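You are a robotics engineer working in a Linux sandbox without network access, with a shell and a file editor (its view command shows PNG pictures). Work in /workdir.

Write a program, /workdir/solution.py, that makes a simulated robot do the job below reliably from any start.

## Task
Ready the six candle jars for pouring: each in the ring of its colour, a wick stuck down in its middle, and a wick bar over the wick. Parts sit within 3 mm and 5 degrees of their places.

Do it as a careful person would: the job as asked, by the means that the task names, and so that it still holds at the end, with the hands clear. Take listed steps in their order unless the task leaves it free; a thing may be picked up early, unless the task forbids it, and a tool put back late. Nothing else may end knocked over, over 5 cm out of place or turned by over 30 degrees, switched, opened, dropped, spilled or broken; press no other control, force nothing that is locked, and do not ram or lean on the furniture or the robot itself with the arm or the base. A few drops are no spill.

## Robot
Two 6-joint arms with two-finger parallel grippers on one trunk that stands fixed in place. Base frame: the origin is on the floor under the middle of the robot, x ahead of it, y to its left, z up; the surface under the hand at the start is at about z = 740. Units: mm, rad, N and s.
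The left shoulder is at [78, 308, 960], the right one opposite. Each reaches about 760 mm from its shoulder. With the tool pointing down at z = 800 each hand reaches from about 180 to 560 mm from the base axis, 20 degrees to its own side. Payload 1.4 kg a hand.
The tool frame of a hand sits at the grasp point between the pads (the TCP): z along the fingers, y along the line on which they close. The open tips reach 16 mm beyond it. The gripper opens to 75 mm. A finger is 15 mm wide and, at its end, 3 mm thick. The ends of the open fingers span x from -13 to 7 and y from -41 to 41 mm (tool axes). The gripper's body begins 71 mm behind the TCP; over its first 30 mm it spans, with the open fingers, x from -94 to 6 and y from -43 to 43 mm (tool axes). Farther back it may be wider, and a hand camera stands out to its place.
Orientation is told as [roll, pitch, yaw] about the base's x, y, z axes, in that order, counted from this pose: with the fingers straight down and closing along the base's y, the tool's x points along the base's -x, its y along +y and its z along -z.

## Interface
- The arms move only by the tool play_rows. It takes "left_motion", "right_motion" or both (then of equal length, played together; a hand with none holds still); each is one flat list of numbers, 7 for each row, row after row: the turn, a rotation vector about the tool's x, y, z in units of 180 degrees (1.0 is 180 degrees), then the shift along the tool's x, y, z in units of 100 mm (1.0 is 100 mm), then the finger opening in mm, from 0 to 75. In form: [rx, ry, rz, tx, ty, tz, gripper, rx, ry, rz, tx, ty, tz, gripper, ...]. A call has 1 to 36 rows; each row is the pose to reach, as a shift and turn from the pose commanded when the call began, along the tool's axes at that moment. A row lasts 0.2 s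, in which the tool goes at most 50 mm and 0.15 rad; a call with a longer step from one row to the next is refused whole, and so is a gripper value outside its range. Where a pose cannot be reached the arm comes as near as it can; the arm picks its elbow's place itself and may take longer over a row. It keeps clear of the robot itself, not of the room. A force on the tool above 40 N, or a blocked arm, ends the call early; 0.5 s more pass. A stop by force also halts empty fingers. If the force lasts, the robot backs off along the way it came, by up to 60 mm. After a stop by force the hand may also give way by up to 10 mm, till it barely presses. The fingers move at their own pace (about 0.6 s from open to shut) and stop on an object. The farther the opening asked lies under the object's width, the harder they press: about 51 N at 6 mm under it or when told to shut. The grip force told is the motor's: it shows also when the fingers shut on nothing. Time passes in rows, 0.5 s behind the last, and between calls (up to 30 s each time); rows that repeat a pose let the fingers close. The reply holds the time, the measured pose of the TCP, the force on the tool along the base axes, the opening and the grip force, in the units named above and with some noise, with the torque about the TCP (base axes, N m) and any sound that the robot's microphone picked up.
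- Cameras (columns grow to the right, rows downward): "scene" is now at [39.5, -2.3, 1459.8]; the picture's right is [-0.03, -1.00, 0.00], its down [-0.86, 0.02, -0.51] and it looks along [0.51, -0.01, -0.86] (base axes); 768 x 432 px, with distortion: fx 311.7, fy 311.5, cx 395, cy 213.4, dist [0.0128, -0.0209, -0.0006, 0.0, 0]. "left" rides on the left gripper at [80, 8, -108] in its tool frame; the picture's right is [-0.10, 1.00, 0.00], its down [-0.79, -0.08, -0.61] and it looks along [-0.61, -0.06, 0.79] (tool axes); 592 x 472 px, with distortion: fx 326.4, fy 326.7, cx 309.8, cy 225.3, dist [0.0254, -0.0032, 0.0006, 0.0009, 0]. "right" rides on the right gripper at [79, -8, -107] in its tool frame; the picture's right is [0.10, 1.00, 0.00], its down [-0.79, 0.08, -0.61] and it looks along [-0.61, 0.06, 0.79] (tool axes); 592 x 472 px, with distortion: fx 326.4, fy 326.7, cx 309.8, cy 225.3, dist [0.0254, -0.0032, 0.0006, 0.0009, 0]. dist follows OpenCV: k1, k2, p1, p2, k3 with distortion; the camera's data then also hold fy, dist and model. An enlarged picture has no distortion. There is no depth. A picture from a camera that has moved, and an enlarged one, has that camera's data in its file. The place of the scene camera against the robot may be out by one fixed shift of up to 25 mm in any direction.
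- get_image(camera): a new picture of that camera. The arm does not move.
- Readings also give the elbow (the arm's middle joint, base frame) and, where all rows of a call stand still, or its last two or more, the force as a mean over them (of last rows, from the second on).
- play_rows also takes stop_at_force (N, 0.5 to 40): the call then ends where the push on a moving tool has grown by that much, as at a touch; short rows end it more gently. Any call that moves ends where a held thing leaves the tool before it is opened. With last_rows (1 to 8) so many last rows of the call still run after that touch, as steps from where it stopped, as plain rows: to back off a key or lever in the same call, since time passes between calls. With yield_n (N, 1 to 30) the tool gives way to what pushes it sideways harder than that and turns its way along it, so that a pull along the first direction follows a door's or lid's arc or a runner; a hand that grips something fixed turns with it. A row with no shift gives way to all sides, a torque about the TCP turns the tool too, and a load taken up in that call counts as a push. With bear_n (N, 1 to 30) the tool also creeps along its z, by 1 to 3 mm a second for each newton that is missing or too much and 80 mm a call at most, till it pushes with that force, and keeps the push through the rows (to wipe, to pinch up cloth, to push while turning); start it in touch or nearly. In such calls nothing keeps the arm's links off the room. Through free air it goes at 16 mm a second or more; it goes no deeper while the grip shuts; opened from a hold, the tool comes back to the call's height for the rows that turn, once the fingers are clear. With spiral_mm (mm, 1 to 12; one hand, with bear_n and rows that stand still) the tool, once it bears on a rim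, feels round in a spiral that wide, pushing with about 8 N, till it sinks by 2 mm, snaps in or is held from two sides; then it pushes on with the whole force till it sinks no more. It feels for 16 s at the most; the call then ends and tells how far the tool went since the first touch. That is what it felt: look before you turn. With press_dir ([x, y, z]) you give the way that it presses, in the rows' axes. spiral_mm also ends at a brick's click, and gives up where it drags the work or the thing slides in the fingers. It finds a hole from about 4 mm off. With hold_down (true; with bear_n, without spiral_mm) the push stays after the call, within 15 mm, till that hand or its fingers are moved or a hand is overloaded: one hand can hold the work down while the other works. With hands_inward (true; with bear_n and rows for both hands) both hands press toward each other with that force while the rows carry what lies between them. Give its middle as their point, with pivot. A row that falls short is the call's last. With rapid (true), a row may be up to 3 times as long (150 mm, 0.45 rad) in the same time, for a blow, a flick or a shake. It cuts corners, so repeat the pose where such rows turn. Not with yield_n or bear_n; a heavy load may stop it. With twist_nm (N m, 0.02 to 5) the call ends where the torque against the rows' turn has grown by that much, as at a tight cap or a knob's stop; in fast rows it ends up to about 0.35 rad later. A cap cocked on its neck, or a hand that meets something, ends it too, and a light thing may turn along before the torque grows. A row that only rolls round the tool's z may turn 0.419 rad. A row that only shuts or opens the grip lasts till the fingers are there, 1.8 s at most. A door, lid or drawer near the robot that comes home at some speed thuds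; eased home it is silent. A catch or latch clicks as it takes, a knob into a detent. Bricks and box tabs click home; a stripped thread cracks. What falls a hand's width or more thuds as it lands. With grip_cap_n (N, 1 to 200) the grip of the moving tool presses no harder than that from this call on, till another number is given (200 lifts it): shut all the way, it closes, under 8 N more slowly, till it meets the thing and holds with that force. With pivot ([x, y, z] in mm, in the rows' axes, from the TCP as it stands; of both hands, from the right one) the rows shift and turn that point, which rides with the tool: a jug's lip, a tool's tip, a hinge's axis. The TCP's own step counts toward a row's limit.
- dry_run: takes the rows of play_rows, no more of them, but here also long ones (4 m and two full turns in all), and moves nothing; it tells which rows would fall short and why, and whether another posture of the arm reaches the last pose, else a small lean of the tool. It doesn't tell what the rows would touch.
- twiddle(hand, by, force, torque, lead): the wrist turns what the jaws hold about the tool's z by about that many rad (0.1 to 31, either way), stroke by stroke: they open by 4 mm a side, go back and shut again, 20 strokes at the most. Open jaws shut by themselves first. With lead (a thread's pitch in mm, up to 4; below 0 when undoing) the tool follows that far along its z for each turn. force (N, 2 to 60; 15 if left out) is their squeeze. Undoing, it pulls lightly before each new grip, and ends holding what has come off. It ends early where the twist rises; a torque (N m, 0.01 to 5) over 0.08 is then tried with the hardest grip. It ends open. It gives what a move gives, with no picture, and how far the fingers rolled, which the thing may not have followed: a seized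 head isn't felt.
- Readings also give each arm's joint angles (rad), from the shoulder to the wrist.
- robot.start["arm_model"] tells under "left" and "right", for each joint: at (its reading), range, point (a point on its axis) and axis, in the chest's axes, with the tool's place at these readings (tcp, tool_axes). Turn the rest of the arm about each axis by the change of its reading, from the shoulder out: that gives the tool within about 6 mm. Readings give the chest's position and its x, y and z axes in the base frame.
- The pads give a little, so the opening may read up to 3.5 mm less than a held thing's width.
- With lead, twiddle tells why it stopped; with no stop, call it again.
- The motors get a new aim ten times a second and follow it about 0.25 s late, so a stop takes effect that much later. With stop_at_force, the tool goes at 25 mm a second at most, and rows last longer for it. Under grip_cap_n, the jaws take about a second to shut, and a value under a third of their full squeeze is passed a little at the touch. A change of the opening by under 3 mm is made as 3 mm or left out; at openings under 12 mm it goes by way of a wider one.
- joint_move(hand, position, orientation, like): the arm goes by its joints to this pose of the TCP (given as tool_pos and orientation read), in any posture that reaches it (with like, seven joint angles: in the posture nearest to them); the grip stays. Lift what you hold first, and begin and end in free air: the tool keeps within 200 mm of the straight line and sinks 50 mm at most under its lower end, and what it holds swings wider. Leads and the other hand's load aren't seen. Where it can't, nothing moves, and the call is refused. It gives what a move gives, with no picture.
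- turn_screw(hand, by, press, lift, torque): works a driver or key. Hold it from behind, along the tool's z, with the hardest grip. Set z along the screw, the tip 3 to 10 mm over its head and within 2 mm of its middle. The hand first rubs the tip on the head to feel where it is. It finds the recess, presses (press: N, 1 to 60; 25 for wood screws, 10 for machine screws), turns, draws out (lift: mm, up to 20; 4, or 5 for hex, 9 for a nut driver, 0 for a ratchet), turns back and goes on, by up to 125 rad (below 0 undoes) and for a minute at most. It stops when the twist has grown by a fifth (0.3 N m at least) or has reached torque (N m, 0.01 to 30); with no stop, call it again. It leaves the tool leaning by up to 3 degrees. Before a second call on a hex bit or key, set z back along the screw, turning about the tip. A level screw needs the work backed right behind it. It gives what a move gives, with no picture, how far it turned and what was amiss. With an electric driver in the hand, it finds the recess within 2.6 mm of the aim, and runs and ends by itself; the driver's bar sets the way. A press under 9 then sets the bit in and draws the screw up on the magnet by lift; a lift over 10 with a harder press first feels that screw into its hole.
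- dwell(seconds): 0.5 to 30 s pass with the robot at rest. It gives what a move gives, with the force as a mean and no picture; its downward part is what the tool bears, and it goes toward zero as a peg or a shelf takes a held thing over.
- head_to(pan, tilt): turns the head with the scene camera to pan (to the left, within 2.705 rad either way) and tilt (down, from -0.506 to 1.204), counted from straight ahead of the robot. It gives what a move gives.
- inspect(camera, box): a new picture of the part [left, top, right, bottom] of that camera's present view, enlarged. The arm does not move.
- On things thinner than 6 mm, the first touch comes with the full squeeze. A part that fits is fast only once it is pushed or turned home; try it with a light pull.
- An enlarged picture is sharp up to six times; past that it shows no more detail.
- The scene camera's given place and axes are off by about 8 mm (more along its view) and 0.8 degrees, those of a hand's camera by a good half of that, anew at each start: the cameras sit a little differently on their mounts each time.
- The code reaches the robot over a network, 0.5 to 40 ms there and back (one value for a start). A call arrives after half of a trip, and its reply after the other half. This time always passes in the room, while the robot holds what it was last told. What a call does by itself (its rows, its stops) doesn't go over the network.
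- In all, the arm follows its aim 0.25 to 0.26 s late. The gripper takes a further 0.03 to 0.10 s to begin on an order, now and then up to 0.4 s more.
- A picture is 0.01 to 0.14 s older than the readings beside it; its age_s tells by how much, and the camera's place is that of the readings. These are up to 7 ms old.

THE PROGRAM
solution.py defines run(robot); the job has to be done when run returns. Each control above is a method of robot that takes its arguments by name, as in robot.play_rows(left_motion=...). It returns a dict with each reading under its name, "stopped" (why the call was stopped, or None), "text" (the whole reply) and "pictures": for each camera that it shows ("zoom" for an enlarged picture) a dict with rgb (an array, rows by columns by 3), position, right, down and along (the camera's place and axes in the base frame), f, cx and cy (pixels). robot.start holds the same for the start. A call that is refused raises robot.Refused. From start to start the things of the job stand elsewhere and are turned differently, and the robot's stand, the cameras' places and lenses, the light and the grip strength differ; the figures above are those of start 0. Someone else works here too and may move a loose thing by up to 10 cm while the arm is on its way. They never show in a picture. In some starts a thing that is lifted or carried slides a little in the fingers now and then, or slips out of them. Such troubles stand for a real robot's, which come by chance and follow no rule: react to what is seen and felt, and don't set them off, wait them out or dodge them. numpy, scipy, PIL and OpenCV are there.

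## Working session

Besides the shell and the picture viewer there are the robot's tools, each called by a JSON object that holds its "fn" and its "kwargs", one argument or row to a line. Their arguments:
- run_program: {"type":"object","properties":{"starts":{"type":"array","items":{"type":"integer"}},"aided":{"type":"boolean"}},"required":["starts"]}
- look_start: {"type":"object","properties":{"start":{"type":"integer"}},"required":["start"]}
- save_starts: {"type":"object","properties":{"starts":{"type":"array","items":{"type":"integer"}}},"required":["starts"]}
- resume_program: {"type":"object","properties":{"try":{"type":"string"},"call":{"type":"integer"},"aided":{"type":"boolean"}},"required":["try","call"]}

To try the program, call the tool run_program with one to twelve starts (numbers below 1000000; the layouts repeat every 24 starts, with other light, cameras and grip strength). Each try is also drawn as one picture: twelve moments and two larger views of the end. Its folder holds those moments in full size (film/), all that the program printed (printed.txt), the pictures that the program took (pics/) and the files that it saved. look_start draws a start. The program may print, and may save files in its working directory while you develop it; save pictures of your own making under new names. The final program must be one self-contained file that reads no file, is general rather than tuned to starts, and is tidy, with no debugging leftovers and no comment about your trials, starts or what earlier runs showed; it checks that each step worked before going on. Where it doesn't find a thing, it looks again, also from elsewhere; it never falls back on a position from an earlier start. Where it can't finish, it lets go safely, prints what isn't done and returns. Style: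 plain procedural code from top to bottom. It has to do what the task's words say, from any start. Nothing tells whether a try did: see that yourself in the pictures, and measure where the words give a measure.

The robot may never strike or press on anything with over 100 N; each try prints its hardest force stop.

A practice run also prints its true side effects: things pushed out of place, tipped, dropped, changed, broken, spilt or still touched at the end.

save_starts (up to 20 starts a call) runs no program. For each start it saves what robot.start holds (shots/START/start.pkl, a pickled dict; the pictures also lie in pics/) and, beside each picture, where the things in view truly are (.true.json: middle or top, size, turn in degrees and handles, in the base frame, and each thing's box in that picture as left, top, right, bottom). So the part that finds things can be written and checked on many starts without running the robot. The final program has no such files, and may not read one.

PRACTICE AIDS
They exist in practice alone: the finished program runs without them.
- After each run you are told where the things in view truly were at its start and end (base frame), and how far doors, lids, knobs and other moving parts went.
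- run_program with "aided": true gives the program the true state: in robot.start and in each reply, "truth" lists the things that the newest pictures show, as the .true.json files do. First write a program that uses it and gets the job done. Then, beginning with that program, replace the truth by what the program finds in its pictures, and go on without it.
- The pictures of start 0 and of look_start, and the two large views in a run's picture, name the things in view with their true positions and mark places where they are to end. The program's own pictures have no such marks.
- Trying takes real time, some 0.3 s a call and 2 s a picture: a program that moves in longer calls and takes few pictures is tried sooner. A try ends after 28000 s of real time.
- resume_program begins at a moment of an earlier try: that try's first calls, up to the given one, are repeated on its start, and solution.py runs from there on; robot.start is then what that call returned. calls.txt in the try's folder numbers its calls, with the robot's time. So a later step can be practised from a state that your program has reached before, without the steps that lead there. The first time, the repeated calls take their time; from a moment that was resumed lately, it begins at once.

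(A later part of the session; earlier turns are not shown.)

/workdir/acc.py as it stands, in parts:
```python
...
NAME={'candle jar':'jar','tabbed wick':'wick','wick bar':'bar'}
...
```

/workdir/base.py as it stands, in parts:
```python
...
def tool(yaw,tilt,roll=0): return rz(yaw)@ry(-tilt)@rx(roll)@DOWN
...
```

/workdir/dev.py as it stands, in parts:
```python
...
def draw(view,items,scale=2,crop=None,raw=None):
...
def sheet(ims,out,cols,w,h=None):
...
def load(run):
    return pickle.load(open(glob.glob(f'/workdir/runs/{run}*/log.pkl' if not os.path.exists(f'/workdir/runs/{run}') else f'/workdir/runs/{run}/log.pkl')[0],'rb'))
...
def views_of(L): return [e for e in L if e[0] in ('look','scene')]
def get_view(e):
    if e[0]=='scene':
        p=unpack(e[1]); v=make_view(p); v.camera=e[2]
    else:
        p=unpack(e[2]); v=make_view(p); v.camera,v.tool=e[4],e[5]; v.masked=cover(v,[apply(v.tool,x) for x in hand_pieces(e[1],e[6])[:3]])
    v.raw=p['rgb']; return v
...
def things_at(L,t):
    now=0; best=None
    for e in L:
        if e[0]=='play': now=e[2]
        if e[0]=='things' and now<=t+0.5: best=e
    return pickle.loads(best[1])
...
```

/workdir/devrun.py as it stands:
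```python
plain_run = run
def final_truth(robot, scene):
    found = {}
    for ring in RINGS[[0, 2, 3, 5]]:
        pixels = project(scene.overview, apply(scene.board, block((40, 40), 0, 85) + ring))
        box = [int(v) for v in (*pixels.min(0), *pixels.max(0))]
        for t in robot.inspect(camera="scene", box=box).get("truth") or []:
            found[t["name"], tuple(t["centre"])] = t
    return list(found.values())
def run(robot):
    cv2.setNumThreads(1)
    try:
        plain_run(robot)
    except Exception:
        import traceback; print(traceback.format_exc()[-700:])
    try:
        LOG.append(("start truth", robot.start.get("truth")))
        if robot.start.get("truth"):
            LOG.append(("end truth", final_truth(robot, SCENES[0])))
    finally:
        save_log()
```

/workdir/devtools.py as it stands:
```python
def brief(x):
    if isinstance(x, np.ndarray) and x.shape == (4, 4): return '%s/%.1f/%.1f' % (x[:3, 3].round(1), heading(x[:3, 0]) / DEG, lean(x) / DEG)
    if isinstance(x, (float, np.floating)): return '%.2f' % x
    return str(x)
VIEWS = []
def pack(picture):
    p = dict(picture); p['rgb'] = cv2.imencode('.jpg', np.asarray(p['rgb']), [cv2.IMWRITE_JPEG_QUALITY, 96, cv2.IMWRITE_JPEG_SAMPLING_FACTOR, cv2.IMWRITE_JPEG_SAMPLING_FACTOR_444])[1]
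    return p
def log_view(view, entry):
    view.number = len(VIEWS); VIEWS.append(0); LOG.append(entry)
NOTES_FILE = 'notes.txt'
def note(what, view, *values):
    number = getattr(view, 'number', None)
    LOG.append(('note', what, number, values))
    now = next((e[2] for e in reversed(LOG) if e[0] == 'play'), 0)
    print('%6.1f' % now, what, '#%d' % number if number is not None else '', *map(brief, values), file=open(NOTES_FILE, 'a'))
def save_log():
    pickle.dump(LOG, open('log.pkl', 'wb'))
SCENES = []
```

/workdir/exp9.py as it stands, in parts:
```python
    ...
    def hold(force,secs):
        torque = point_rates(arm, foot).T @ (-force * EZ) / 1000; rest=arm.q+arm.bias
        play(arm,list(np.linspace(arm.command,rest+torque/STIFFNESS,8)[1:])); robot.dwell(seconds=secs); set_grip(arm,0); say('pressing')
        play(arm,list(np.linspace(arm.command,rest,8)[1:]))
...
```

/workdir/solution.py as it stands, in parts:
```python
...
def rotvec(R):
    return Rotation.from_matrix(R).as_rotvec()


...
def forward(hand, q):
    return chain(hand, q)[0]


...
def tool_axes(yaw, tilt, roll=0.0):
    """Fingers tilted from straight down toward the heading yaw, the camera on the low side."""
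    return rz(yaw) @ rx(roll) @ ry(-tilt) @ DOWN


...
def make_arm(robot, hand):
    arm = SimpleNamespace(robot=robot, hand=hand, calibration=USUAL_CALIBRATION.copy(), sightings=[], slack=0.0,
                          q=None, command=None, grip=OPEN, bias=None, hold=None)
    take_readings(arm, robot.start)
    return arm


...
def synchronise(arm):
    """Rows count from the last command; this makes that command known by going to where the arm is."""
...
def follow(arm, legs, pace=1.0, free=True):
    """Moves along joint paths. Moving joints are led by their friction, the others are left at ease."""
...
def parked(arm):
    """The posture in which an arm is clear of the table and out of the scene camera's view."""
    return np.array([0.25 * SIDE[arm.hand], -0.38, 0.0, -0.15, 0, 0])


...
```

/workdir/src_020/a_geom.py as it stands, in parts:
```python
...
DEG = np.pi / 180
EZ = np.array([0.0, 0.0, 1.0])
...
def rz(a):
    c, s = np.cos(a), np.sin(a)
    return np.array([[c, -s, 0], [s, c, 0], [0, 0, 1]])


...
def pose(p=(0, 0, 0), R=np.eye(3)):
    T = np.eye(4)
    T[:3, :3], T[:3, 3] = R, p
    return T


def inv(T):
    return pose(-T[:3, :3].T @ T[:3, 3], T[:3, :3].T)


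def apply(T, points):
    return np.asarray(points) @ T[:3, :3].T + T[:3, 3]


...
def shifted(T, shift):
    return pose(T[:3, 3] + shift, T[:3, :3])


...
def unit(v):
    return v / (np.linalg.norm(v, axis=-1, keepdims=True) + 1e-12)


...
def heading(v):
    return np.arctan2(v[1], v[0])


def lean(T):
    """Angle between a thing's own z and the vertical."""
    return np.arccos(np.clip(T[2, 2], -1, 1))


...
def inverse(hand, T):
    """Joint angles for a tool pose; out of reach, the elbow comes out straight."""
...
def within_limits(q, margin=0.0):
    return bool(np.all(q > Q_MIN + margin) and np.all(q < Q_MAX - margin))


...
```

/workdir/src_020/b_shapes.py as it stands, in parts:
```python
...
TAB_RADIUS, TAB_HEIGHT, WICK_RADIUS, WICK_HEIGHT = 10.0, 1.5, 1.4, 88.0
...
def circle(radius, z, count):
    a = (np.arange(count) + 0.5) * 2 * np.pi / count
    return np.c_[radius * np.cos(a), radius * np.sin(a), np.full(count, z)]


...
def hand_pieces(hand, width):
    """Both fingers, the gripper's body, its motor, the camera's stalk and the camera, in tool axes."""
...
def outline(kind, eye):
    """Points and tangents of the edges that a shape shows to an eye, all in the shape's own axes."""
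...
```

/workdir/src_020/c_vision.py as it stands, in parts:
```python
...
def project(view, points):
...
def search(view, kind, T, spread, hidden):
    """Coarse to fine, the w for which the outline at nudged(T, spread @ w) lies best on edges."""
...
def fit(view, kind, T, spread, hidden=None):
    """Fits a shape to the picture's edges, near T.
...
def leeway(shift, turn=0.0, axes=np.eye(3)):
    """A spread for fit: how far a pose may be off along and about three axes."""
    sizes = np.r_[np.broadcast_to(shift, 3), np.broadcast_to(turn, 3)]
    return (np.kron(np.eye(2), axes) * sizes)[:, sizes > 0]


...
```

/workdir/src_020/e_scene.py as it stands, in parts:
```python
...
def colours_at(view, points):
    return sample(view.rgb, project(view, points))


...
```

```bash
cd /workdir && cat > t24.py <<'EOF'
from acc import *
cases=pickle.load(open('v/wickcases.pkl','rb'))
cs=[(c[2],c[0],c[1],get_view(c[3]),c[5],c[7],c[6]) for c in cases if c[2]!='held']
# scene views that follow a check
for run in sorted(set(c[0] for c in cases)):
    L=load(run); V=views_of(L)
    for c in cases:
        if c[0]==run and c[2]=='check' and V[c[1]+1][0]=='scene':
            N=[e[3] for e in L if e[0]=='note' and e[2]==c[1]+1 and e[1]=='seat']
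            for k,n in enumerate(N):
                if n[0]=='wick' and np.linalg.norm(n[2][:2,3]-c[7][:2])<8:
                    J=N[k-1][2]; cs.append(('scene',run,c[1]+1,get_view(V[c[1]+1]),n[2],c[7]-apply(c[6],[0,0,60])+apply(J,[0,0,60]),J))
def tip_rise(view,T,side=2.0,lo=-7):
    rise=np.arange(-12,7,0.2); points=apply(T,np.outer(WICK_HEIGHT+rise,EZ))
    across=side*WICK_RADIUS*unit(np.cross(EZ,T[:3,3]-view.camera[:3,3]))
    left,centre,right=(colours_at(view,points+k*across) for k in (-1,0,1))
    own=np.median(centre[rise<lo],axis=0)
    gain=np.minimum(np.linalg.norm(centre-left,axis=1),np.linalg.norm(centre-right,axis=1)) if MODE&1 else np.linalg.norm(centre-(left+right)/2,axis=1)
    gain=gain-np.linalg.norm(centre-own,axis=1)
    if MODE&2: gain=np.tanh(gain/view.noise/2)
    return rise[np.cumsum(gain).argmax()]
for MODE in (None,0,1,2,3):
  for side in (2.0,) if MODE is None else (1.7,2.4):
    out={}
    for what,run,i,view,T,true,J in cs:
        v=apply(T,WICK_HEIGHT*EZ)-view.camera[:3,3]; a=unit(v*[1,1,0]); slope=np.hypot(*v[:2])/-v[2]
        d=0 if MODE is None else tip_rise(view,T,side)
        out.setdefault(what,[]).append(((T[:3,3]-true)@a+d*slope,slope))
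    print(MODE,side,' | '.join('%s n%d med %.2f mad %.2f sd %.2f max %.1f sl %.1f'%(k,len(a),np.median(a[:,0]),1.48*np.median(abs(a[:,0]-np.median(a[:,0]))),a[:,0].std(),abs(a[:,0]-np.median(a[:,0])).max(),a[:,1].mean()) for k,a in ((k,np.array(a)) for k,a in out.items())))
EOF
python3 t24.py
```

```text
None 2.0 check n44 med 0.47 mad 1.08 sd 1.57 max 5.2 sl 1.4 | side n28 med -0.22 mad 0.65 sd 1.24 max 3.8 sl 1.6 | scene n44 med 0.64 mad 0.94 sd 0.88 max 2.2 sl 0.8
0 1.7 check n44 med -0.01 mad 0.86 sd 0.82 max 1.7 sl 1.4 | side n28 med -1.08 mad 2.35 sd 7.52 max 39.2 sl 1.6 | scene n44 med 0.66 mad 0.99 sd 1.17 max 3.0 sl 0.8
0 2.4 check n44 med 0.02 mad 0.88 sd 0.81 max 1.7 sl 1.4 | side n28 med -0.60 mad 2.17 sd 6.76 max 30.9 sl 1.6 | scene n44 med 0.77 mad 0.89 sd 1.11 max 3.2 sl 0.8
1 1.7 check n44 med -0.09 mad 1.24 sd 0.96 max 2.3 sl 1.4 | side n28 med -1.20 mad 2.13 sd 7.54 max 39.3 sl 1.6 | scene n44 med 0.49 mad 1.14 sd 1.20 max 2.9 sl 0.8
1 2.4 check n44 med -0.08 mad 1.21 sd 1.11 max 3.3 sl 1.4 | side n28 med -1.16 mad 2.23 sd 8.13 max 39.3 sl 1.6 | scene n44 med 0.48 mad 1.32 sd 1.22 max 2.9 sl 0.8
2 1.7 check n44 med -0.01 mad 0.86 sd 0.82 max 1.7 sl 1.4 | side n28 med -1.08 mad 2.35 sd 7.52 max 39.2 sl 1.6 | scene n44 med 0.66 mad 0.99 sd 1.17 max 3.0 sl 0.8
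2 2.4 check n44 med 0.02 mad 0.95 sd 0.85 max 1.7 sl 1.4 | side n28 med -0.60 mad 2.17 sd 6.76 max 30.9 sl 1.6 | scene n44 med 0.77 mad 0.89 sd 1.11 max 3.2 sl 0.8
3 1.7 check n44 med -0.09 mad 1.24 sd 0.96 max 2.3 sl 1.4 | side n28 med -1.20 mad 2.13 sd 7.54 max 39.3 sl 1.6 | scene n44 med 0.49 mad 1.14 sd 1.20 max 2.9 sl 0.8
3 2.4 check n44 med -0.14 mad 1.17 sd 1.10 max 3.3 sl 1.4 | side n28 med -1.16 mad 2.23 sd 8.13 max 39.3 sl 1.6 | scene n44 med 0.48 mad 1.32 sd 1.22 max 2.9 sl 0.8
```

```bash
cd /workdir && cat >> t24.py <<'EOF'
MODE=0; ims=[]; rows=[]
for what,run,i,view,T,true,J in cs:
    if what=='scene':
        v=apply(T,WICK_HEIGHT*EZ)-view.camera[:3,3]; a=unit(v*[1,1,0]); slope=np.hypot(*v[:2])/-v[2]; d=tip_rise(view,T,2.0)
        e=(T[:3,3]-true)@a; rows.append((T[0,3]>things_at(load(run),1e9)[1][0,3],e,e+d*slope,J[2,3]-752))
        if abs(e+d*slope)>1.8:
            Tt=pose(true-44*EZ); im=draw(view,[('wick end',Tt),('jar',J)],4,6,raw=view.raw); ims.append((im,'%s %d %.1f %.1f'%(run[9:],i,e,e+d*slope)))
rows=np.array(rows)
for f in (0,1): print(f,rows[rows[:,0]==f].mean(0),rows[rows[:,0]==f].std(0))
sheet(ims[:8],'v/a.png',4,360,480)
EOF
sed -i 's/^for MODE in (None,0,1,2,3):/for MODE in ():/' t24.py; python3 t24.py
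```

```text
0 [0.   1.1  0.23 0.08] [0.   0.98 0.91 0.29]
1 [1.   0.63 0.15 0.05] [0.   0.71 1.37 0.18]
```

View /workdir/v/a.png

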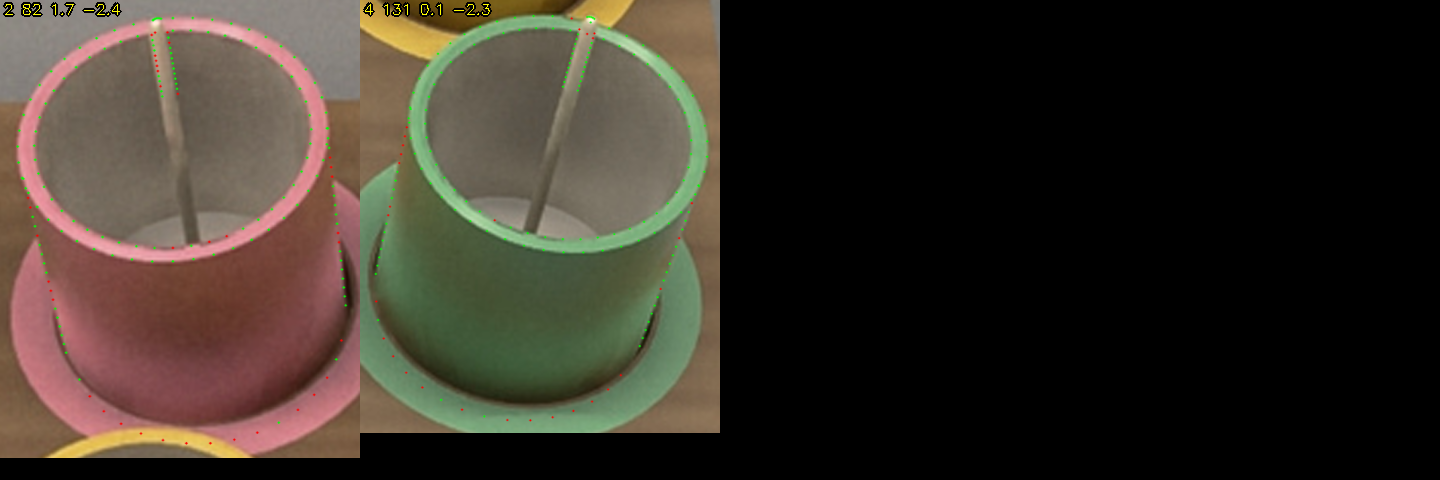

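```bash
cd /workdir && python3 -c "
from dev import *
L=load('020_start4')
V=views_of(L); ims=[]
for i in (153,154,160,161,146,147,167,187):
    v=get_view(V[i]); items=[(e[3][0],e[3][2]) for e in L if e[0]=='note' and e[2]==i and e[1] in('held',)][:1]
    im=draw(v,items,3,None,raw=v.raw); T=items[0][1]
    l,t=outline('bar',apply(inv(T),v.camera[:3,3]))
    for p in project(v,apply(T,l)): cv2.circle(im,tuple(int(x) for x in (p+.5)*3),1,(0,255,255),-1)
    c=(project(v,apply(T,[[0,0,7]]))[0]*3).astype(int); im=im[max(0,c[1]-260):c[1]+220,c[0]-190:c[0]+190]
    ims.append((im[::-1,::-1],'%d t%d'%(i,180-lean(v.tool)/DEG)))
sheet(ims,'v/a.png',4,380,480)
"
```

```text
(no output)
```

View /workdir/v/a.png

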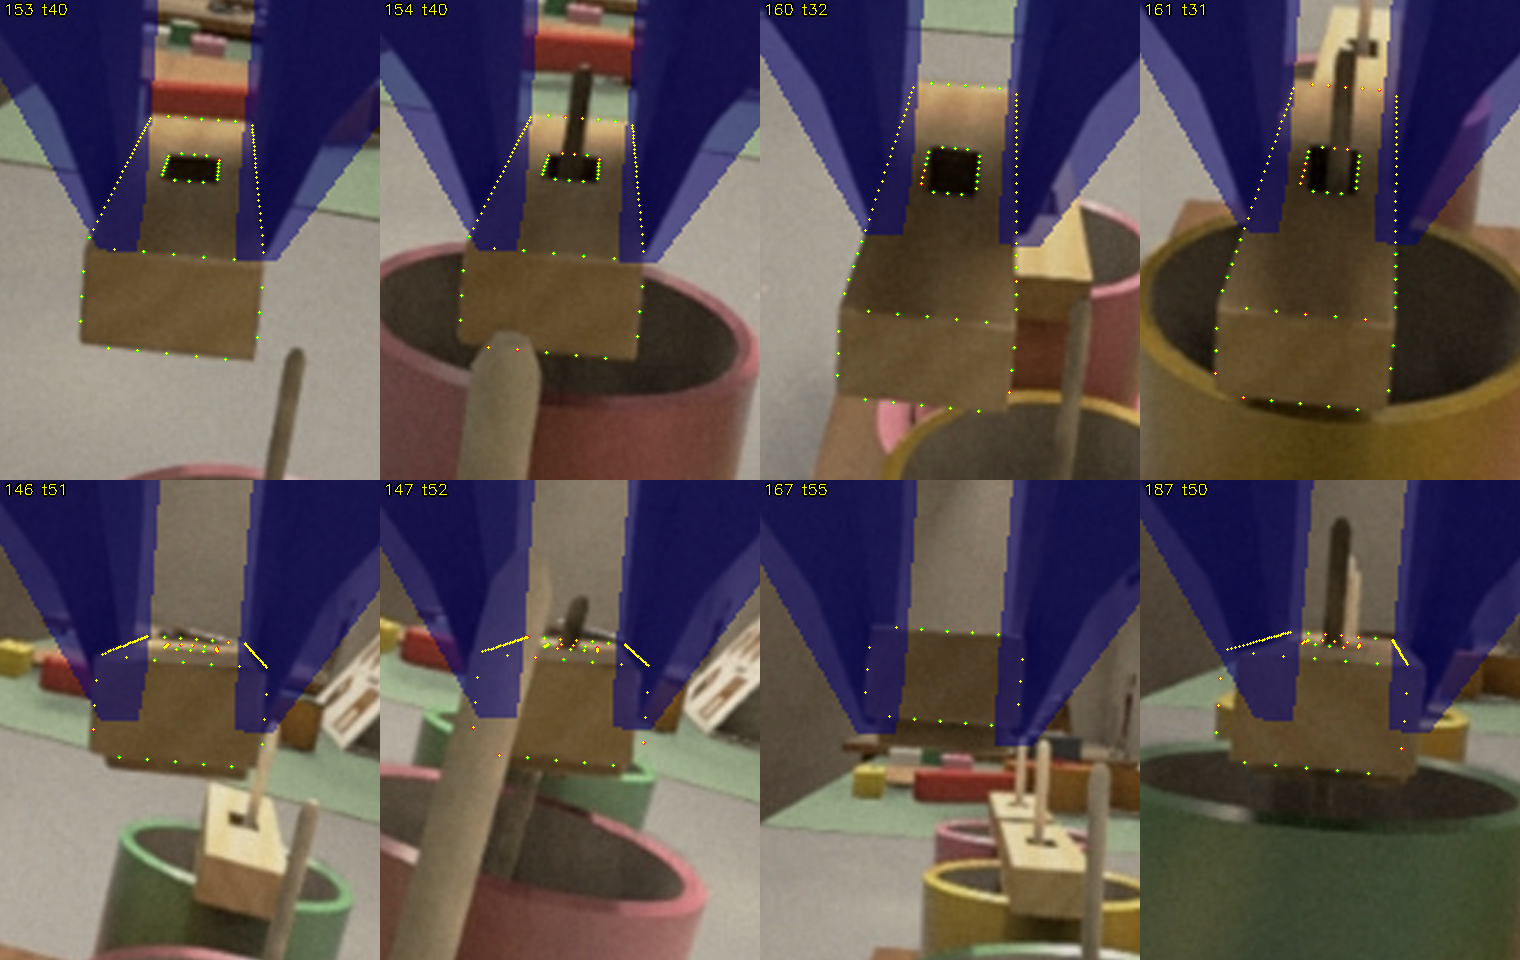

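```bash
cd /workdir && cat > t25.py <<'EOF'
from acc import *
def near(tr,name,p,r=12):
    c=[t for t in tr if NAME[t['name']]==name]
    if not c: return None
    t=min(c,key=lambda t:np.linalg.norm(np.array(t['centre'])-p))
    return np.array(t['centre'],float) if np.linalg.norm(t['centre']-p)<r+25 else None
out=[]
for run in sorted(x.split('/')[1] for x in glob.glob('runs/020_*/log.pkl')):
    L=load(run); V=views_of(L); N={}
    for e in L:
        if e[0]=='note' and e[2] is not None: N.setdefault(e[2],[]).append(e)
    for i,v in enumerate(V):
        if v[0]!='look' or not v[7] or i not in N: continue
        held=[e[3] for e in N[i] if e[1]=='held']; jar=[e[3] for e in N[i] if e[1]=='seat' and e[3][0]=='jar']
        if not jar or jar[0][3]<.5 or not held or held[0][0]!='bar': continue
        J=apply(jar[0][2],[0,0,60])-[0,0,30]; tj=near(v[7],'jar',J)
        tc=near(v[7],'bar',apply(held[0][2],[0,0,7])-J+tj,-15)
        if tc is None: continue
        view=get_view(v); T=held[0][1]; Ry=rz(-heading(view.camera[:3,2])); hold=inv(view.tool)@T
        swing=np.r_[np.cross(view.tool[:3,1],view.tool[:3,:3]@hold[:3,3]),view.tool[:3,1]]; r=[180-lean(view.tool)/DEG,T[2,3]>835,(Ry@(apply(T,[0,0,7])-(tc-tj+J)))[0]]
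        for slip in (1,2,4):
            f=fit(view,'bar',T,np.c_[leeway((slip,1.2,slip),(0.7*DEG,0,0.7*DEG),view.tool[:3,:3]),swing*1.2*slip*DEG])
            r+=[*(Ry@(apply(f.pose,[0,0,7])-(tc-tj+J)))[[0,2]],f.support]
        out.append(r)
out=np.array(out)
for name,sel in (('hi',(out[:,0]<43)&(out[:,1]==1)),('lo',(out[:,0]<43)&(out[:,1]==0)),('steep',out[:,0]>43)):
    print(name,sel.sum(),'mean',out[sel,2:].mean(0),'\n    sd',out[sel,2:].std(0))
EOF
python3 t25.py; cat t19.py
```

```text
hi 13 mean [-0.11  0.43 -0.01  0.88  0.72 -0.19  0.89  0.74 -0.22  0.89] 
    sd [1.41 0.97 0.43 0.07 0.79 0.37 0.07 1.12 0.42 0.07]
lo 13 mean [ 0.39  0.38 -0.31  0.84  0.34 -0.31  0.83  0.43 -0.36  0.85] 
    sd [0.85 0.62 0.39 0.05 0.47 0.37 0.06 0.46 0.38 0.06]
steep 28 mean [-0.08 -0.03 -0.22  0.6   0.12 -0.17  0.55 -0.06  0.06  0.44] 
    sd [1.4  1.24 1.09 0.3  1.11 1.32 0.32 1.28 1.46 0.32]
from acc import *
# bar hypothesis test
for run in sorted(x.split('/')[1] for a in sys.argv[1:] for x in glob.glob('runs/%s_*/log.pkl'%a)):
    L=load(run); F=final(L); V=views_of(L); last={}
    for e in L:
        if e[0]=='note' and e[1]=='MOVE' and e[3][0]=='bar': last[e[3][2]]={}
        if e[0]=='note' and e[1]=='seat' and e[3][0]=='bar' and e[3][5] in last: last[e[3][5]].setdefault(V[e[2]][0],e)
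    for r,d in last.items():
        if ('bar',r) not in F: continue
        s='%s %d true tilt %d'%(run[4:],r,F['bar',r][4])
        for src,e in d.items():
            v=get_view(V[e[2]]); T=e[3][1]
            f=fit(v,'bar',T,leeway((2,2,1.5),np.array((4,0.3,4))*DEG)); st=step_to(T,f.pose)
            s+=' | %s z%4.1f p%4.1f s%.2f'%(src,st[2],st[3]/DEG,f.support)
            s+=' H '+' '.join('%.2f'%fit(v,'bar',nudged(T,np.r_[0,0,2*abs(h),h*4.8*DEG,0,0]),leeway((2,2,0.2),np.array((0,0,3))*DEG)).support for h in (0,1,-1))
        print(s)
```

```bash
cd /workdir && python3 t19.py 020 | cut -c1-150; python3 summ.py 020_start27 | grep '!'; grep -B6 -A1 "do not get down" runs/020_start27/notes.txt | grep -v "seat\|measure\|board" | cut -c1-220
```

```text
start2 0 true tilt 0 | look z 0.2 p-0.2 s0.91 H 0.98 0.84 0.87 | scene z-0.5 p-0.6 s0.89 H 0.88 0.80 0.79
start2 1 true tilt 6 | look z 2.7 p-2.4 s0.79 H 0.69 0.72 0.74 | scene z 0.3 p 2.2 s0.69 H 0.67 0.70 0.77
start2 2 true tilt 0 | look z-0.6 p-0.0 s0.88 H 0.85 0.60 0.49 | scene z-0.4 p 0.4 s0.93 H 0.92 0.89 0.90
start2 3 true tilt 0 | look z-0.7 p-0.3 s0.94 H 0.94 0.85 0.84 | scene z-0.0 p-1.0 s0.89 H 0.89 0.80 0.79
start20 0 true tilt 0 | look z-0.4 p 0.1 s0.90 H 0.90 0.48 0.53 | scene z-1.5 p 0.8 s0.97 H 0.96 0.91 0.92
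start20 1 true tilt 0 | look z-0.3 p-0.0 s0.85 H 0.83 0.55 0.47 | scene z-0.6 p 0.9 s0.91 H 0.91 0.87 0.88
start20 3 true tilt 0 | look z 1.0 p-0.3 s0.86 H 0.90 0.76 0.81 | scene z-1.2 p 0.9 s0.95 H 0.94 0.92 0.95
start25 0 true tilt 0 | look z-0.0 p-0.2 s0.92 H 0.92 0.69 0.64 | scene z-1.3 p 2.0 s0.91 H 0.87 0.84 0.85
start25 1 true tilt 0 | look z-0.2 p-0.1 s0.96 H 0.96 0.79 0.61 | scene z-1.0 p-0.2 s0.90 H 0.90 0.86 0.85
start25 3 true tilt 0 | look z-0.1 p-0.1 s0.93 H 0.93 0.74 0.82 | scene z-0.2 p-1.7 s0.90 H 0.91 0.90 0.86
start25 4 true tilt 0 | look z-0.4 p-0.0 s0.96 H 0.94 0.76 0.74 | scene z-0.7 p 0.8 s0.94 H 0.94 0.90 0.91
start25 5 true tilt 0 | look z 0.2 p-0.1 s0.97 H 0.97 0.75 0.78 | scene z-0.6 p 1.1 s0.90 H 0.91 0.89 0.87
start27 0 true tilt 0 | look z-0.6 p 0.3 s0.91 H 0.89 0.74 0.62 | scene z-0.9 p 0.0 s0.90 H 0.89 0.86 0.84
start27 2 true tilt 0 | look z-0.3 p-0.2 s0.94 H 0.94 0.69 0.66 | scene z-1.3 p-0.7 s0.91 H 0.88 0.82 0.83
start27 3 true tilt 0 | look z-0.4 p 0.3 s0.94 H 0.93 0.72 0.66 | scene z-0.8 p-1.0 s0.87 H 0.88 0.86 0.84
start27 4 true tilt 0 | look z-0.4 p 0.2 s0.98 H 0.98 0.88 0.80 | scene z-0.9 p 0.0 s0.97 H 0.97 0.93 0.89
start27 5 true tilt 0 | look z-0.2 p-0.0 s0.87 H 0.87 0.81 0.84 | scene z-0.6 p 1.4 s0.91 H 0.91 0.91 0.89
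start4 0 true tilt 0 | look z-0.3 p 0.0 s0.84 H 0.83 0.51 0.57 | scene z-0.9 p-0.3 s0.95 H 0.95 0.91 0.91
start4 1 true tilt 0 | look z 0.0 p-0.1 s0.89 H 0.89 0.60 0.52 | scene z-2.1 p-0.6 s0.95 H 0.93 0.87 0.91
start4 3 true tilt 0 | look z-0.1 p-0.3 s0.85 H 0.90 0.67 0.63 | scene z-1.3 p-0.9 s0.97 H 0.97 0.93 0.91
start4 4 true tilt 0 | look z 0.1 p 0.0 s0.93 H 0.93 0.79 0.83 | scene z-1.3 p-1.1 s0.93 H 0.93 0.88 0.91
start4 5 true tilt 0 | look z-0.2 p-0.0 s0.92 H 0.90 0.58 0.51 | scene z-0.4 p 0.9 s0.88 H 0.89 0.80 0.83
 132 566 jar(332,342)>1 l c3 t33 #32-32  !the fingers do not get down to the jar
 201 466 jar(363,53)>2 r c1 t25 #43-43  !the jar is not where it was
 132.1 SURVEY  [5, 6, 6] 29 s
 132.1 MOVE  jar [332.6 342.1 740. ]/0.0/0.0 1 left 3.04 [332.6 342.1 782. ]/-171.2/147.0 [573.6  -0.3 794. ]/149.7/147.0
 138.9 pick #32 jar [332.6 342.1 740. ]/0.0/0.0 [333.1 342.  740. ]/0.0/0.0 0.80
 157.6 reached  [68.98  4.82 22.63]
 158.7 SETBACK  the fingers do not get down to the jar
```

```bash
cd /workdir && python3 -c "
from dev import *
L=load('020_start27')
for e in L:
    if e[0]=='play' and 132<e[2]<147: print(e[2],e[1][0],'cmd',e[3],'q',e[4],e[5],e[7],e[8]['text'][:150].replace('\n',' ') if e[2]>139 else '')
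" | cut -c1-330; grep -c "" runs/020_start27/calls.txt; python3 - <<'EOF'
import sys; sys.path.insert(0,'/workdir')
from dev import *
import re
c=Counter()
for f in glob.glob('runs/0[12][09]_*/log.pkl'):
    L=pickle.load(open(f,'rb'))
    for e in L:
        if e[0]=='play':
            t=e[8]['text'].split('time_s')[0]; c[re.sub(r'[-\d.]+','#',t)[:260]]+=1
for k,n in c.most_common(14): print(n,repr(k))
EOF
```

```text
132.1 l cmd [ 0.25 -0.4   0.   -0.15  0.01 -0.01] q [ 0.25 -0.39  0.   -0.18 -0.   -0.  ] [ 2.1 -0.8  2.5] None 
138.9 l cmd [ 0.11 -0.14  1.12 -1.53  0.01  0.07] q [ 0.11 -0.16  1.12 -1.51  0.01  0.07] [1.3 1.5 1.7] None 
141.3 l cmd [ 0.11  0.05  1.2  -1.79 -0.    0.06] q [ 0.11 -0.04  1.17 -1.68  0.01  0.07] [0.5 0.5 3.2] None time_s: 141.3 left_tool_pos: [315.8, 326.0, 800.2] left_orientation: [-0.033, -0.553, 0.188] left_wrist_force: [0.5, 0.5, 3.2] left_wrist_torque: [-0.
142.6 l cmd [ 0.11 -0.04  1.17 -1.78 -0.01  0.07] q [ 0.11 -0.1   1.15 -1.68  0.    0.07] [ 1.2  0.9 -1.8] None time_s: 142.6 left_tool_pos: [330.9, 326.2, 818.6] left_orientation: [-0.049, -0.623, 0.192] left_wrist_force: [1.2, 0.9, -1.8] left_wrist_torque: [0.
143.9 l cmd [ 0.11 -0.09  1.15 -1.78  0.01  0.07] q [ 0.11 -0.15  1.13 -1.68  0.    0.07] [-2.1 -0.8 -2.6] None time_s: 143.9 left_tool_pos: [344.7, 328.2, 837.7] left_orientation: [-0.054, -0.691, 0.199] left_wrist_force: [-2.1, -0.8, -2.6] left_wrist_torque: [
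145.3 l cmd [ 0.11 -0.15  1.13 -1.78  0.01  0.07] q [ 0.11 -0.2   1.11 -1.68  0.01  0.07] [-0.2  0.1 -2.9] None time_s: 145.3 left_tool_pos: [358.3, 331.2, 857.4] left_orientation: [-0.054, -0.761, 0.206] left_wrist_force: [-0.2, 0.1, -2.9] left_wrist_torque: [-
146.6 l cmd [ 0.11 -0.19  1.11 -1.78 -0.    0.07] q [ 0.11 -0.23  1.08 -1.68  0.    0.07] [ 0.5 -0.3 -2.9] None time_s: 146.6 left_tool_pos: [373.2, 331.4, 878.4] left_orientation: [-0.077, -0.829, 0.217] left_wrist_force: [0.5, -0.3, -2.9] left_wrist_torque: [0
844Traceback (most recent call last):
  File "<stdin>", line 6, in <module>
EOFError: Ran out of input
```

```bash
cd /workdir && python3 - <<'EOF'
import sys; sys.path.insert(0,'/workdir')
from dev import *
import re
S=pickle.load(open('shots/0/start.pkl','rb'))
m=S['arm_model']['left']
print([j['range'] for j in m['joints']] if 'joints' in m else m)
c=Counter(); Q=[];C=[]
for f in glob.glob('runs/0[12][09]_*/log.pkl'):
    try: L=pickle.load(open(f,'rb'))
    except Exception: continue
    for e in L:
        if e[0]=='play' and isinstance(e[-1],dict):
            Q.append(e[4]);C.append(e[3])
            t=e[8]['text']; t=re.sub(r'(?m)^(time_s|left_|right_|chest|head).*$','',t).strip(); c[re.sub(r'[-\d.]+','#',t)[:300]]+=1
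            if e[2]>139 and e[2]<142 and '27' in f: print(e[8]['text'][-500:])
for k,n in c.most_common(14): print(n,repr(k))
Q=np.array(Q);C=np.array(C); print(Q.min(0),Q.max(0))
bad=np.abs(Q-C).max(1)>0.05; print(bad.sum(),len(Q))
for q,c in list(zip(Q[bad],C[bad]))[::2][:22]: print(q,c)
k=np.argsort(Q[:,3])[:22:2]; print(Q[k])
EOF
```

```text
{'at': [-0.3913, 0.10681, 0.0, 1.71077, 1.32244, 1.57848, -0.38851], 'range': [[-2.58309, 3.01942], [-1.53589, 2.05949], [0.0, 0.0], [0.03491, 3.05433], [-1.53589, 1.53589], [0.03491, 3.10669], [-2.05949, 2.05949]], 'point': [[60.0, 300.0, -40.9], [78.5, 307.6, 0.0], [78.5, 307.6, 0.0], [104.5, 318.3, 262.5], [337.7, 414.6, 260.8], [374.3, 429.7, 186.9], [337.7, 414.9, 151.5]], 'axis': [[0.0, 0.0, -1.0], [-0.3814, 0.9244, 0.0], [0.0, 0.0, 0.0], [-0.3814, 0.9244, 0.0], [-0.3814, 0.9244, 0.0], [0.9244, 0.3814, 0.0015], [0.0016, -0.0076, 1.0]], 'slides': [False, False, False, False, False, False, False], 'tcp': [293.5, 415.8, 20.6], 'tool_axes': [[-1.0, -0.0028, 0.0015], [-0.0028, 1.0, 0.0077], [-0.0016, 0.0076, -1.0]]}
 rad)
right_tool_pos: [262.8, -351.2, 1124.3]
right_orientation: [0.0, -0.536, -0.25]
right_wrist_force: [1.4, -0.1, 0.4]
right_wrist_torque: [-0.02, -0.04, 0.05]
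right_width: 75.1
right_grasp_force: 0.2
right_joint angles: [-0.246, -0.386, 0.0, 1.566, 1.426, 1.573, 0.002]
right_elbow: [-16.8, -280.8, 1205.0]
left joints allow a turn about the tool's z of: [0.0, -2.094]
chest position: [0.0, -0.1, 960.1]
chest axes: [[1.0, 0.0, 0.0], [0.0, 1.0, 0.0], [0.0, 0.0, 1.0]]
head pan, tilt: [0.0, 0.979]
2141 "right joints allow a turn about the tool's z of: [#, #]"
1063 "left joints allow a turn about the tool's z of: [#, #]"
114 "right joints allow a turn about the tool's z of: [#, #]\n\n\n\nstops so far: #"
32 "left joints allow a turn about the tool's z of: [#, #]\n\n\n\nstops so far: #"
1 "right joints allow a turn about the tool's z of: [#, #]\n\n\n\nstops so far: #\nstopped in row # (right hand): the arm was blocked; the commanded pose is now the measured one"
1 "left hand out of reach, approached as far as the arm can: row # (row #: the arm would meet the robot's body; short by # mm and # rad)\n\n\n\n\n\n\n\n\nleft joints allow a turn about the tool's z of: [#, #]"
[-1.16 -0.4  -1.24 -2.57 -1.01 -1.64] [ 1.2   1.47  1.18 -0.14  1.    1.65]
99 3352
[ 0.19  1.1  -1.05 -0.25  0.62  0.91] [ 0.2   1.13 -1.1  -0.22  0.63  0.92]
[ 0.41  1.04 -0.57 -1.12 -0.    0.04] [ 0.41  1.11 -0.52 -1.01 -0.    0.03]
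[ 0.3   0.91 -0.33 -1.23 -0.19 -0.19] [ 0.3   0.98 -0.29 -1.12 -0.17 -0.2 ]
[ 0.61  0.96 -0.48 -1.03  0.    0.04] [ 0.61  1.02 -0.43 -0.94  0.01  0.03]
[ 0.3   0.92 -0.46 -0.68  0.    0.02] [ 0.3   0.97 -0.43 -0.66  0.    0.02]
[ 0.68  1.04 -1.   -0.25 -0.3  -1.07] [ 0.68  1.07 -1.05 -0.21 -0.29 -1.07]
[ 0.54  1.01 -0.58 -1.02 -0.04  0.01] [ 0.55  1.07 -0.54 -0.93 -0.05  0.01]
[ 0.77  0.89 -0.37 -1.13 -0.04  0.01] [ 0.77  0.96 -0.33 -1.03 -0.05  0.01]
[ 0.64  0.77 -0.2  -1.04 -0.04  0.01] [ 0.64  0.83 -0.16 -0.98 -0.04  0.01]
[ 0.5   0.98 -0.44 -1.13 -0.03  0.01] [ 0.5   1.05 -0.4  -1.03 -0.03  0.01]
[ 0.36  0.91 -0.38 -1.   -0.03 -0.01] [ 0.36  0.98 -0.34 -0.92 -0.03 -0.  ]
[ 0.58  0.84 -0.28 -0.91 -0.02  0.02] [ 0.58  0.9  -0.25 -0.85 -0.02  0.02]
[ 0.6   0.87 -0.35 -0.84 -0.13 -0.23] [ 0.6   0.93 -0.32 -0.79 -0.12 -0.23]
[ 0.23  0.92 -0.46 -0.44 -0.03 -0.01] [ 0.23  0.97 -0.43 -0.48 -0.04 -0.02]
[ 0.33  1.21 -0.96 -0.73  0.83  0.96] [ 0.33  1.27 -0.93 -0.68  0.78  0.96]
[-0.24 -0.37  0.05 -0.18 -0.01 -0.01] [-0.25 -0.38 -0.   -0.14 -0.01 -0.01]
[ 0.54  0.99 -0.48 -1.09 -0.21 -0.23] [ 0.54  1.07 -0.44 -0.98 -0.19 -0.23]
[-0.24  0.91 -0.42 -0.88  0.02 -0.02] [-0.24  0.97 -0.38 -0.82  0.02 -0.03]
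[-0.54  0.98 -0.46 -1.17  0.02 -0.03] [-0.54  1.05 -0.41 -1.05  0.02 -0.03]
[ 0.74  0.94 -0.44 -1.05  0.06  0.02] [ 0.74  1.   -0.4  -0.96  0.06  0.02]
[ 0.11 -0.04  1.17 -1.68  0.01  0.07] [ 0.11  0.05  1.2  -1.79 -0.    0.06]
[ 0.11 -0.15  1.13 -1.68  0.    0.07] [ 0.11 -0.09  1.15 -1.78  0.01  0.07]
[[ 0.31  0.46  1.17 -2.57  0.01  0.05]
 [ 0.31  0.41  1.17 -2.56  0.01  0.05]
 [ 0.32  0.4   1.16 -2.48  0.    0.04]
 [-0.62  0.76  0.49 -2.31 -0.07  0.01]
 [-0.64  0.63  0.84 -2.29  0.52  0.45]
 [-0.62  0.75  0.49 -2.28 -0.07  0.01]
 [-0.29  0.54  0.8  -2.28  0.04 -0.02]
 [-0.62  0.71  0.49 -2.27 -0.07  0.01]
 [-0.64  0.6   0.84 -2.26  0.52  0.44]
 [-0.29  0.48  0.8  -2.25  0.04 -0.02]
 [-0.29  0.52  0.8  -2.25  0.04 -0.02]]
```

```bash
cd /workdir && cat build.py && cat > exp10.py <<'EOF'
def run(robot):
    import re
    out=[]
    for hand in ('left',):
        arm=make_arm(robot,hand); synchronise(arm); follow(arm,[[parked(arm)]])
        start=inv(forward(hand,arm.command))
        for yaw in (0,-45,-90,90):
          for tilt in (5,33,56):
            for y in (-100,100,300,480):
              for z in (770,830,890):
                xs=np.arange(440,90,-10.0); rows=[]
                for x in xs:
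                    T=start@pose([x,y,z],tool_axes(yaw*DEG,tilt*DEG)); rows+=[*(rotvec(T[:3,:3])/np.pi),*(T[:3,3]/100),75]
                try: t=robot.dry_run(**{hand+'_motion':[float(v) for v in rows]})['text']
                except robot.Refused as r: t='REFUSED '+str(r)
                out.append((hand,yaw,tilt,y,z,t))
    pickle.dump(out,open('dry.pkl','wb')); print(out[0][-1][:600]); print(out[7][-1][:600])
EOF
python3 build.py exp10.py && tail -5 solution.py
```

```text
import sys,glob,re
src=''.join(open(f).read() for f in sorted(glob.glob('/workdir/src/[a-z]_*.py')))
extra=sys.argv[1] if len(sys.argv)>1 else None
if extra=='final':
    src=''.join(l for l in src.splitlines(True) if not l.rstrip().endswith('# DEV')).rstrip()+'\n'
else:
    src+='\nLOG=[]\nimport pickle,time\nnp.set_printoptions(precision=2,suppress=True,linewidth=190)\n'+open('/workdir/devtools.py').read()+open('/workdir/'+(extra or 'devrun.py')).read()
open('/workdir/solution.py','w').write(src); compile(src,'solution.py','exec'); print(len(src.splitlines()),'lines')
1728 lines
                    T=start@pose([x,y,z],tool_axes(yaw*DEG,tilt*DEG)); rows+=[*(rotvec(T[:3,:3])/np.pi),*(T[:3,3]/100),75]
                try: t=robot.dry_run(**{hand+'_motion':[float(v) for v in rows]})['text']
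                except robot.Refused as r: t='REFUSED '+str(r)
                out.append((hand,yaw,tilt,y,z,t))
    pickle.dump(out,open('dry.pkl','wb')); print(out[0][-1][:600]); print(out[7][-1][:600])
```

{"fn": "run_program", "kwargs": {
  "starts": [3],
  "aided": true
}}

```text
start 3: the program ran to its end; ended at 5 s after 146 calls; force stops 0; side effects: none; picture: runs/021_start3/film.png
truly, at the start (base frame, mm): candle jar middle [319.0, 328.0, 770.0], turned -21.0 degrees; tabbed wick middle [345.0, -209.0, 789.0], turned -109.0 degrees; wick bar middle [600.0, -210.0, 747.0], turned -5.0 degrees; candle jar middle [355.0, 40.0, 770.0], turned -156.0 degrees; tabbed wick middle [326.0, -266.0, 789.0], turned -109.0 degrees; wick bar middle [568.0, -252.0, 747.0], turned -1.0 degrees; candle jar middle [493.0, 372.0, 770.0], turned -174.0 degrees; tabbed wick middle [306.0, -323.0, 789.0], turned -109.0 degrees; wick bar middle [521.0, -307.0, 747.0], turned 15.0 degrees; candle jar middle [505.0, 233.0, 770.0], turned -49.0 degrees; tabbed wick middle [402.0, -229.0, 789.0], turned -109.0 degrees; wick bar middle [504.0, -383.0, 747.0], turned -24.0 degrees; candle jar middle [728.0, 324.0, 770.0], turned -63.0 degrees; tabbed wick middle [383.0, -286.0, 789.0], turned -109.0 degrees; wick bar middle [674.0, -332.0, 747.0], turned -17.0 degrees; candle jar middle [635.0, 302.0, 770.0], turned 92.0 degrees
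truly, at the end (base frame, mm): candle jar middle [319.0, 328.0, 770.0], turned -21.0 degrees; tabbed wick middle [345.0, -209.0, 789.0], turned -109.0 degrees; wick bar middle [600.0, -210.0, 747.0], turned -5.0 degrees; candle jar middle [355.0, 40.0, 770.0], turned -156.0 degrees; tabbed wick middle [326.0, -266.0, 789.0], turned -109.0 degrees; wick bar middle [568.0, -252.0, 747.0], turned -1.0 degrees; candle jar middle [493.0, 372.0, 770.0], turned -174.0 degrees; tabbed wick middle [306.0, -323.0, 789.0], turned -109.0 degrees; wick bar middle [521.0, -307.0, 747.0], turned 15.0 degrees; candle jar middle [505.0, 233.0, 770.0], turned -49.0 degrees; tabbed wick middle [402.0, -229.0, 789.0], turned -109.0 degrees; wick bar middle [504.0, -383.0, 747.0], turned -24.0 degrees; candle jar middle [728.0, 324.0, 770.0], turned -63.0 degrees; tabbed wick middle [383.0, -286.0, 789.0], turned -109.0 degrees; wick bar middle [674.0, -332.0, 747.0], turned -17.0 degrees; candle jar middle [635.0, 302.0, 770.0], turned 92.0 degrees
left hand would fall short: row 1, 2, 3, 4, 5, 28, 29, 30, 31, 32, 33, 34, 35 (row 1: the arm can't take that pose from this posture; short by 42.0 mm and 0.035 rad; no clear posture reaches the last pose from here)
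left hand would fall short: row 22, 23, 24, 25, 26, 27, 28, 29, 30, 31, 32, 33, 34, 35 (row 22: the arm would meet the robot's body; short by 9.0 mm and 0.0 rad; no clear posture reaches the last pose from here)
```

```bash
cd /workdir && python3 - <<'EOF'
from dev import *
import re
out=pickle.load(open('runs/021_start3/dry.pkl','rb')); xs=np.arange(440,90,-10.0); P=hand_pieces('left',75.0); tab={}
for hand,yaw,tilt,y,z,t in out:
    m=re.search(r'row ([\d, ]+) \(row (\d+): ([^;]*)',t); s='   -    '
    if m:
        rows=[int(r) for r in m.group(1).split(',')]; k=35
        while k in rows: k-=1
        if 0<k<35:
            T=pose([xs[k-1],y,z],tool_axes(yaw*DEG,tilt*DEG)); pts=apply(T,np.vstack(P)); a=pts[pts[:,0].argmin()]
            q=inverse(hand,shifted(T,[-10,0,0])); why='L' if not within_limits(q,0.0) else ('B' if 'body' in m.group(3) and int(m.group(2))==k+1 else '?')
            s='%3d %s(%3d,%3d)'%(xs[k-1],why,a[0],a[2])
    tab.setdefault((yaw,tilt,z),[]).append('%-15s'%s)
for k in tab: print('%4d %2d %3d'%k,*tab[k])
EOF
```

```text
   0  5 770 180 ?( 69,884)  180 B( 69,884)  220 B(109,884)  180 B( 69,884) 
   0  5 830 180 ?( 69,944)  180 B( 69,944)  240 B(129,944)  180 B( 69,944) 
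   0  5 890    -               -            230 B(119,1004)    -           
   0 33 770 320 B(168,819)  320 B(168,819)  320 B(168,819)  210 B( 58,819) 
   0 33 830 190 B( 38,879)  190 B( 38,879)  260 B(108,879)  190 B( 38,879) 
   0 33 890    -               -            280 B(128,939)     -           
   0 56 770 300 B(138,777)  300 B(138,777)  340 L(178,777)  220 B( 58,777) 
   0 56 830 330 B(168,837)  330 B(168,837)  330 L(168,837)  220 B( 58,837) 
   0 56 890 120 B(-41,897)  140 B(-21,897)  270 B(108,897)  120 L(-41,897) 
 -45  5 770 220 ?(137,884)  220 B(137,884)  220 B(137,884)  210 B(127,884) 
 -45  5 830 210 ?(127,944)  210 B(127,944)  210 B(127,944)  190 B(107,944) 
 -45  5 890    -               -            170 B( 87,1004)    -           
 -45 33 770 270 B(158,819)  270 B(158,819)  270 B(158,819)  210 B( 98,819) 
 -45 33 830 220 B(108,879)  220 B(108,879)  220 B(108,879)  180 L( 68,879) 
 -45 33 890    -               -            190 B( 78,939)  180 L( 68,939) 
 -45 56 770 260 B(141,777)  260 L(141,777)  260 L(141,777)  280 L(161,777) 
 -45 56 830 280 B(161,837)  280 B(161,837)  280 B(161,837)  280 L(161,837) 
 -45 56 890 110 B( -8,897)  210 B( 91,897)  200 B( 81,897)  280 L(161,897) 
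 -90  5 770 230 ?(166,833)  230 B(166,833)  230 B(166,833)  340 L(276,833) 
 -90  5 830 220 ?(156,893)  220 B(156,893)  220 B(156,893)  340 L(276,893) 
 -90  5 890    -               -            190 B(126,953)  340 L(276,953) 
 -90 33 770 230 B(166,820)  230 B(166,820)  230 B(166,820)     -           
 -90 33 830 220 B(156,880)  220 B(156,880)  220 B(156,880)     -           
 -90 33 890    -               -            190 L(126,940)     -           
 -90 56 770 230 B(166,800)  230 B(166,800)  420 L(356,800)     -           
 -90 56 830 230 B(166,860)  230 B(166,860)  420 L(356,860)     -           
 -90 56 890    -               -            420 L(356,920)     -           
  90  5 770    -            380 L(316,833)  230 B(166,833)  120 B( 56,833) 
  90  5 830    -            380 L(316,893)  220 B(156,893)     -           
  90  5 890    -            380 L(316,953)  190 B(126,953)     -           
  90 33 770    -               -            230 B(166,820)  190 B(126,820) 
  90 33 830    -               -            220 B(156,880)  130 B( 66,880) 
  90 33 890    -               -            190 L(126,940)  140 B( 76,940) 
  90 56 770    -               -            420 L(356,800)  230 B(166,800) 
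  90 56 830    -               -            420 L(356,860)  230 B(166,860) 
  90 56 890    -               -            420 L(356,920)  130 B( 66,920) 
```

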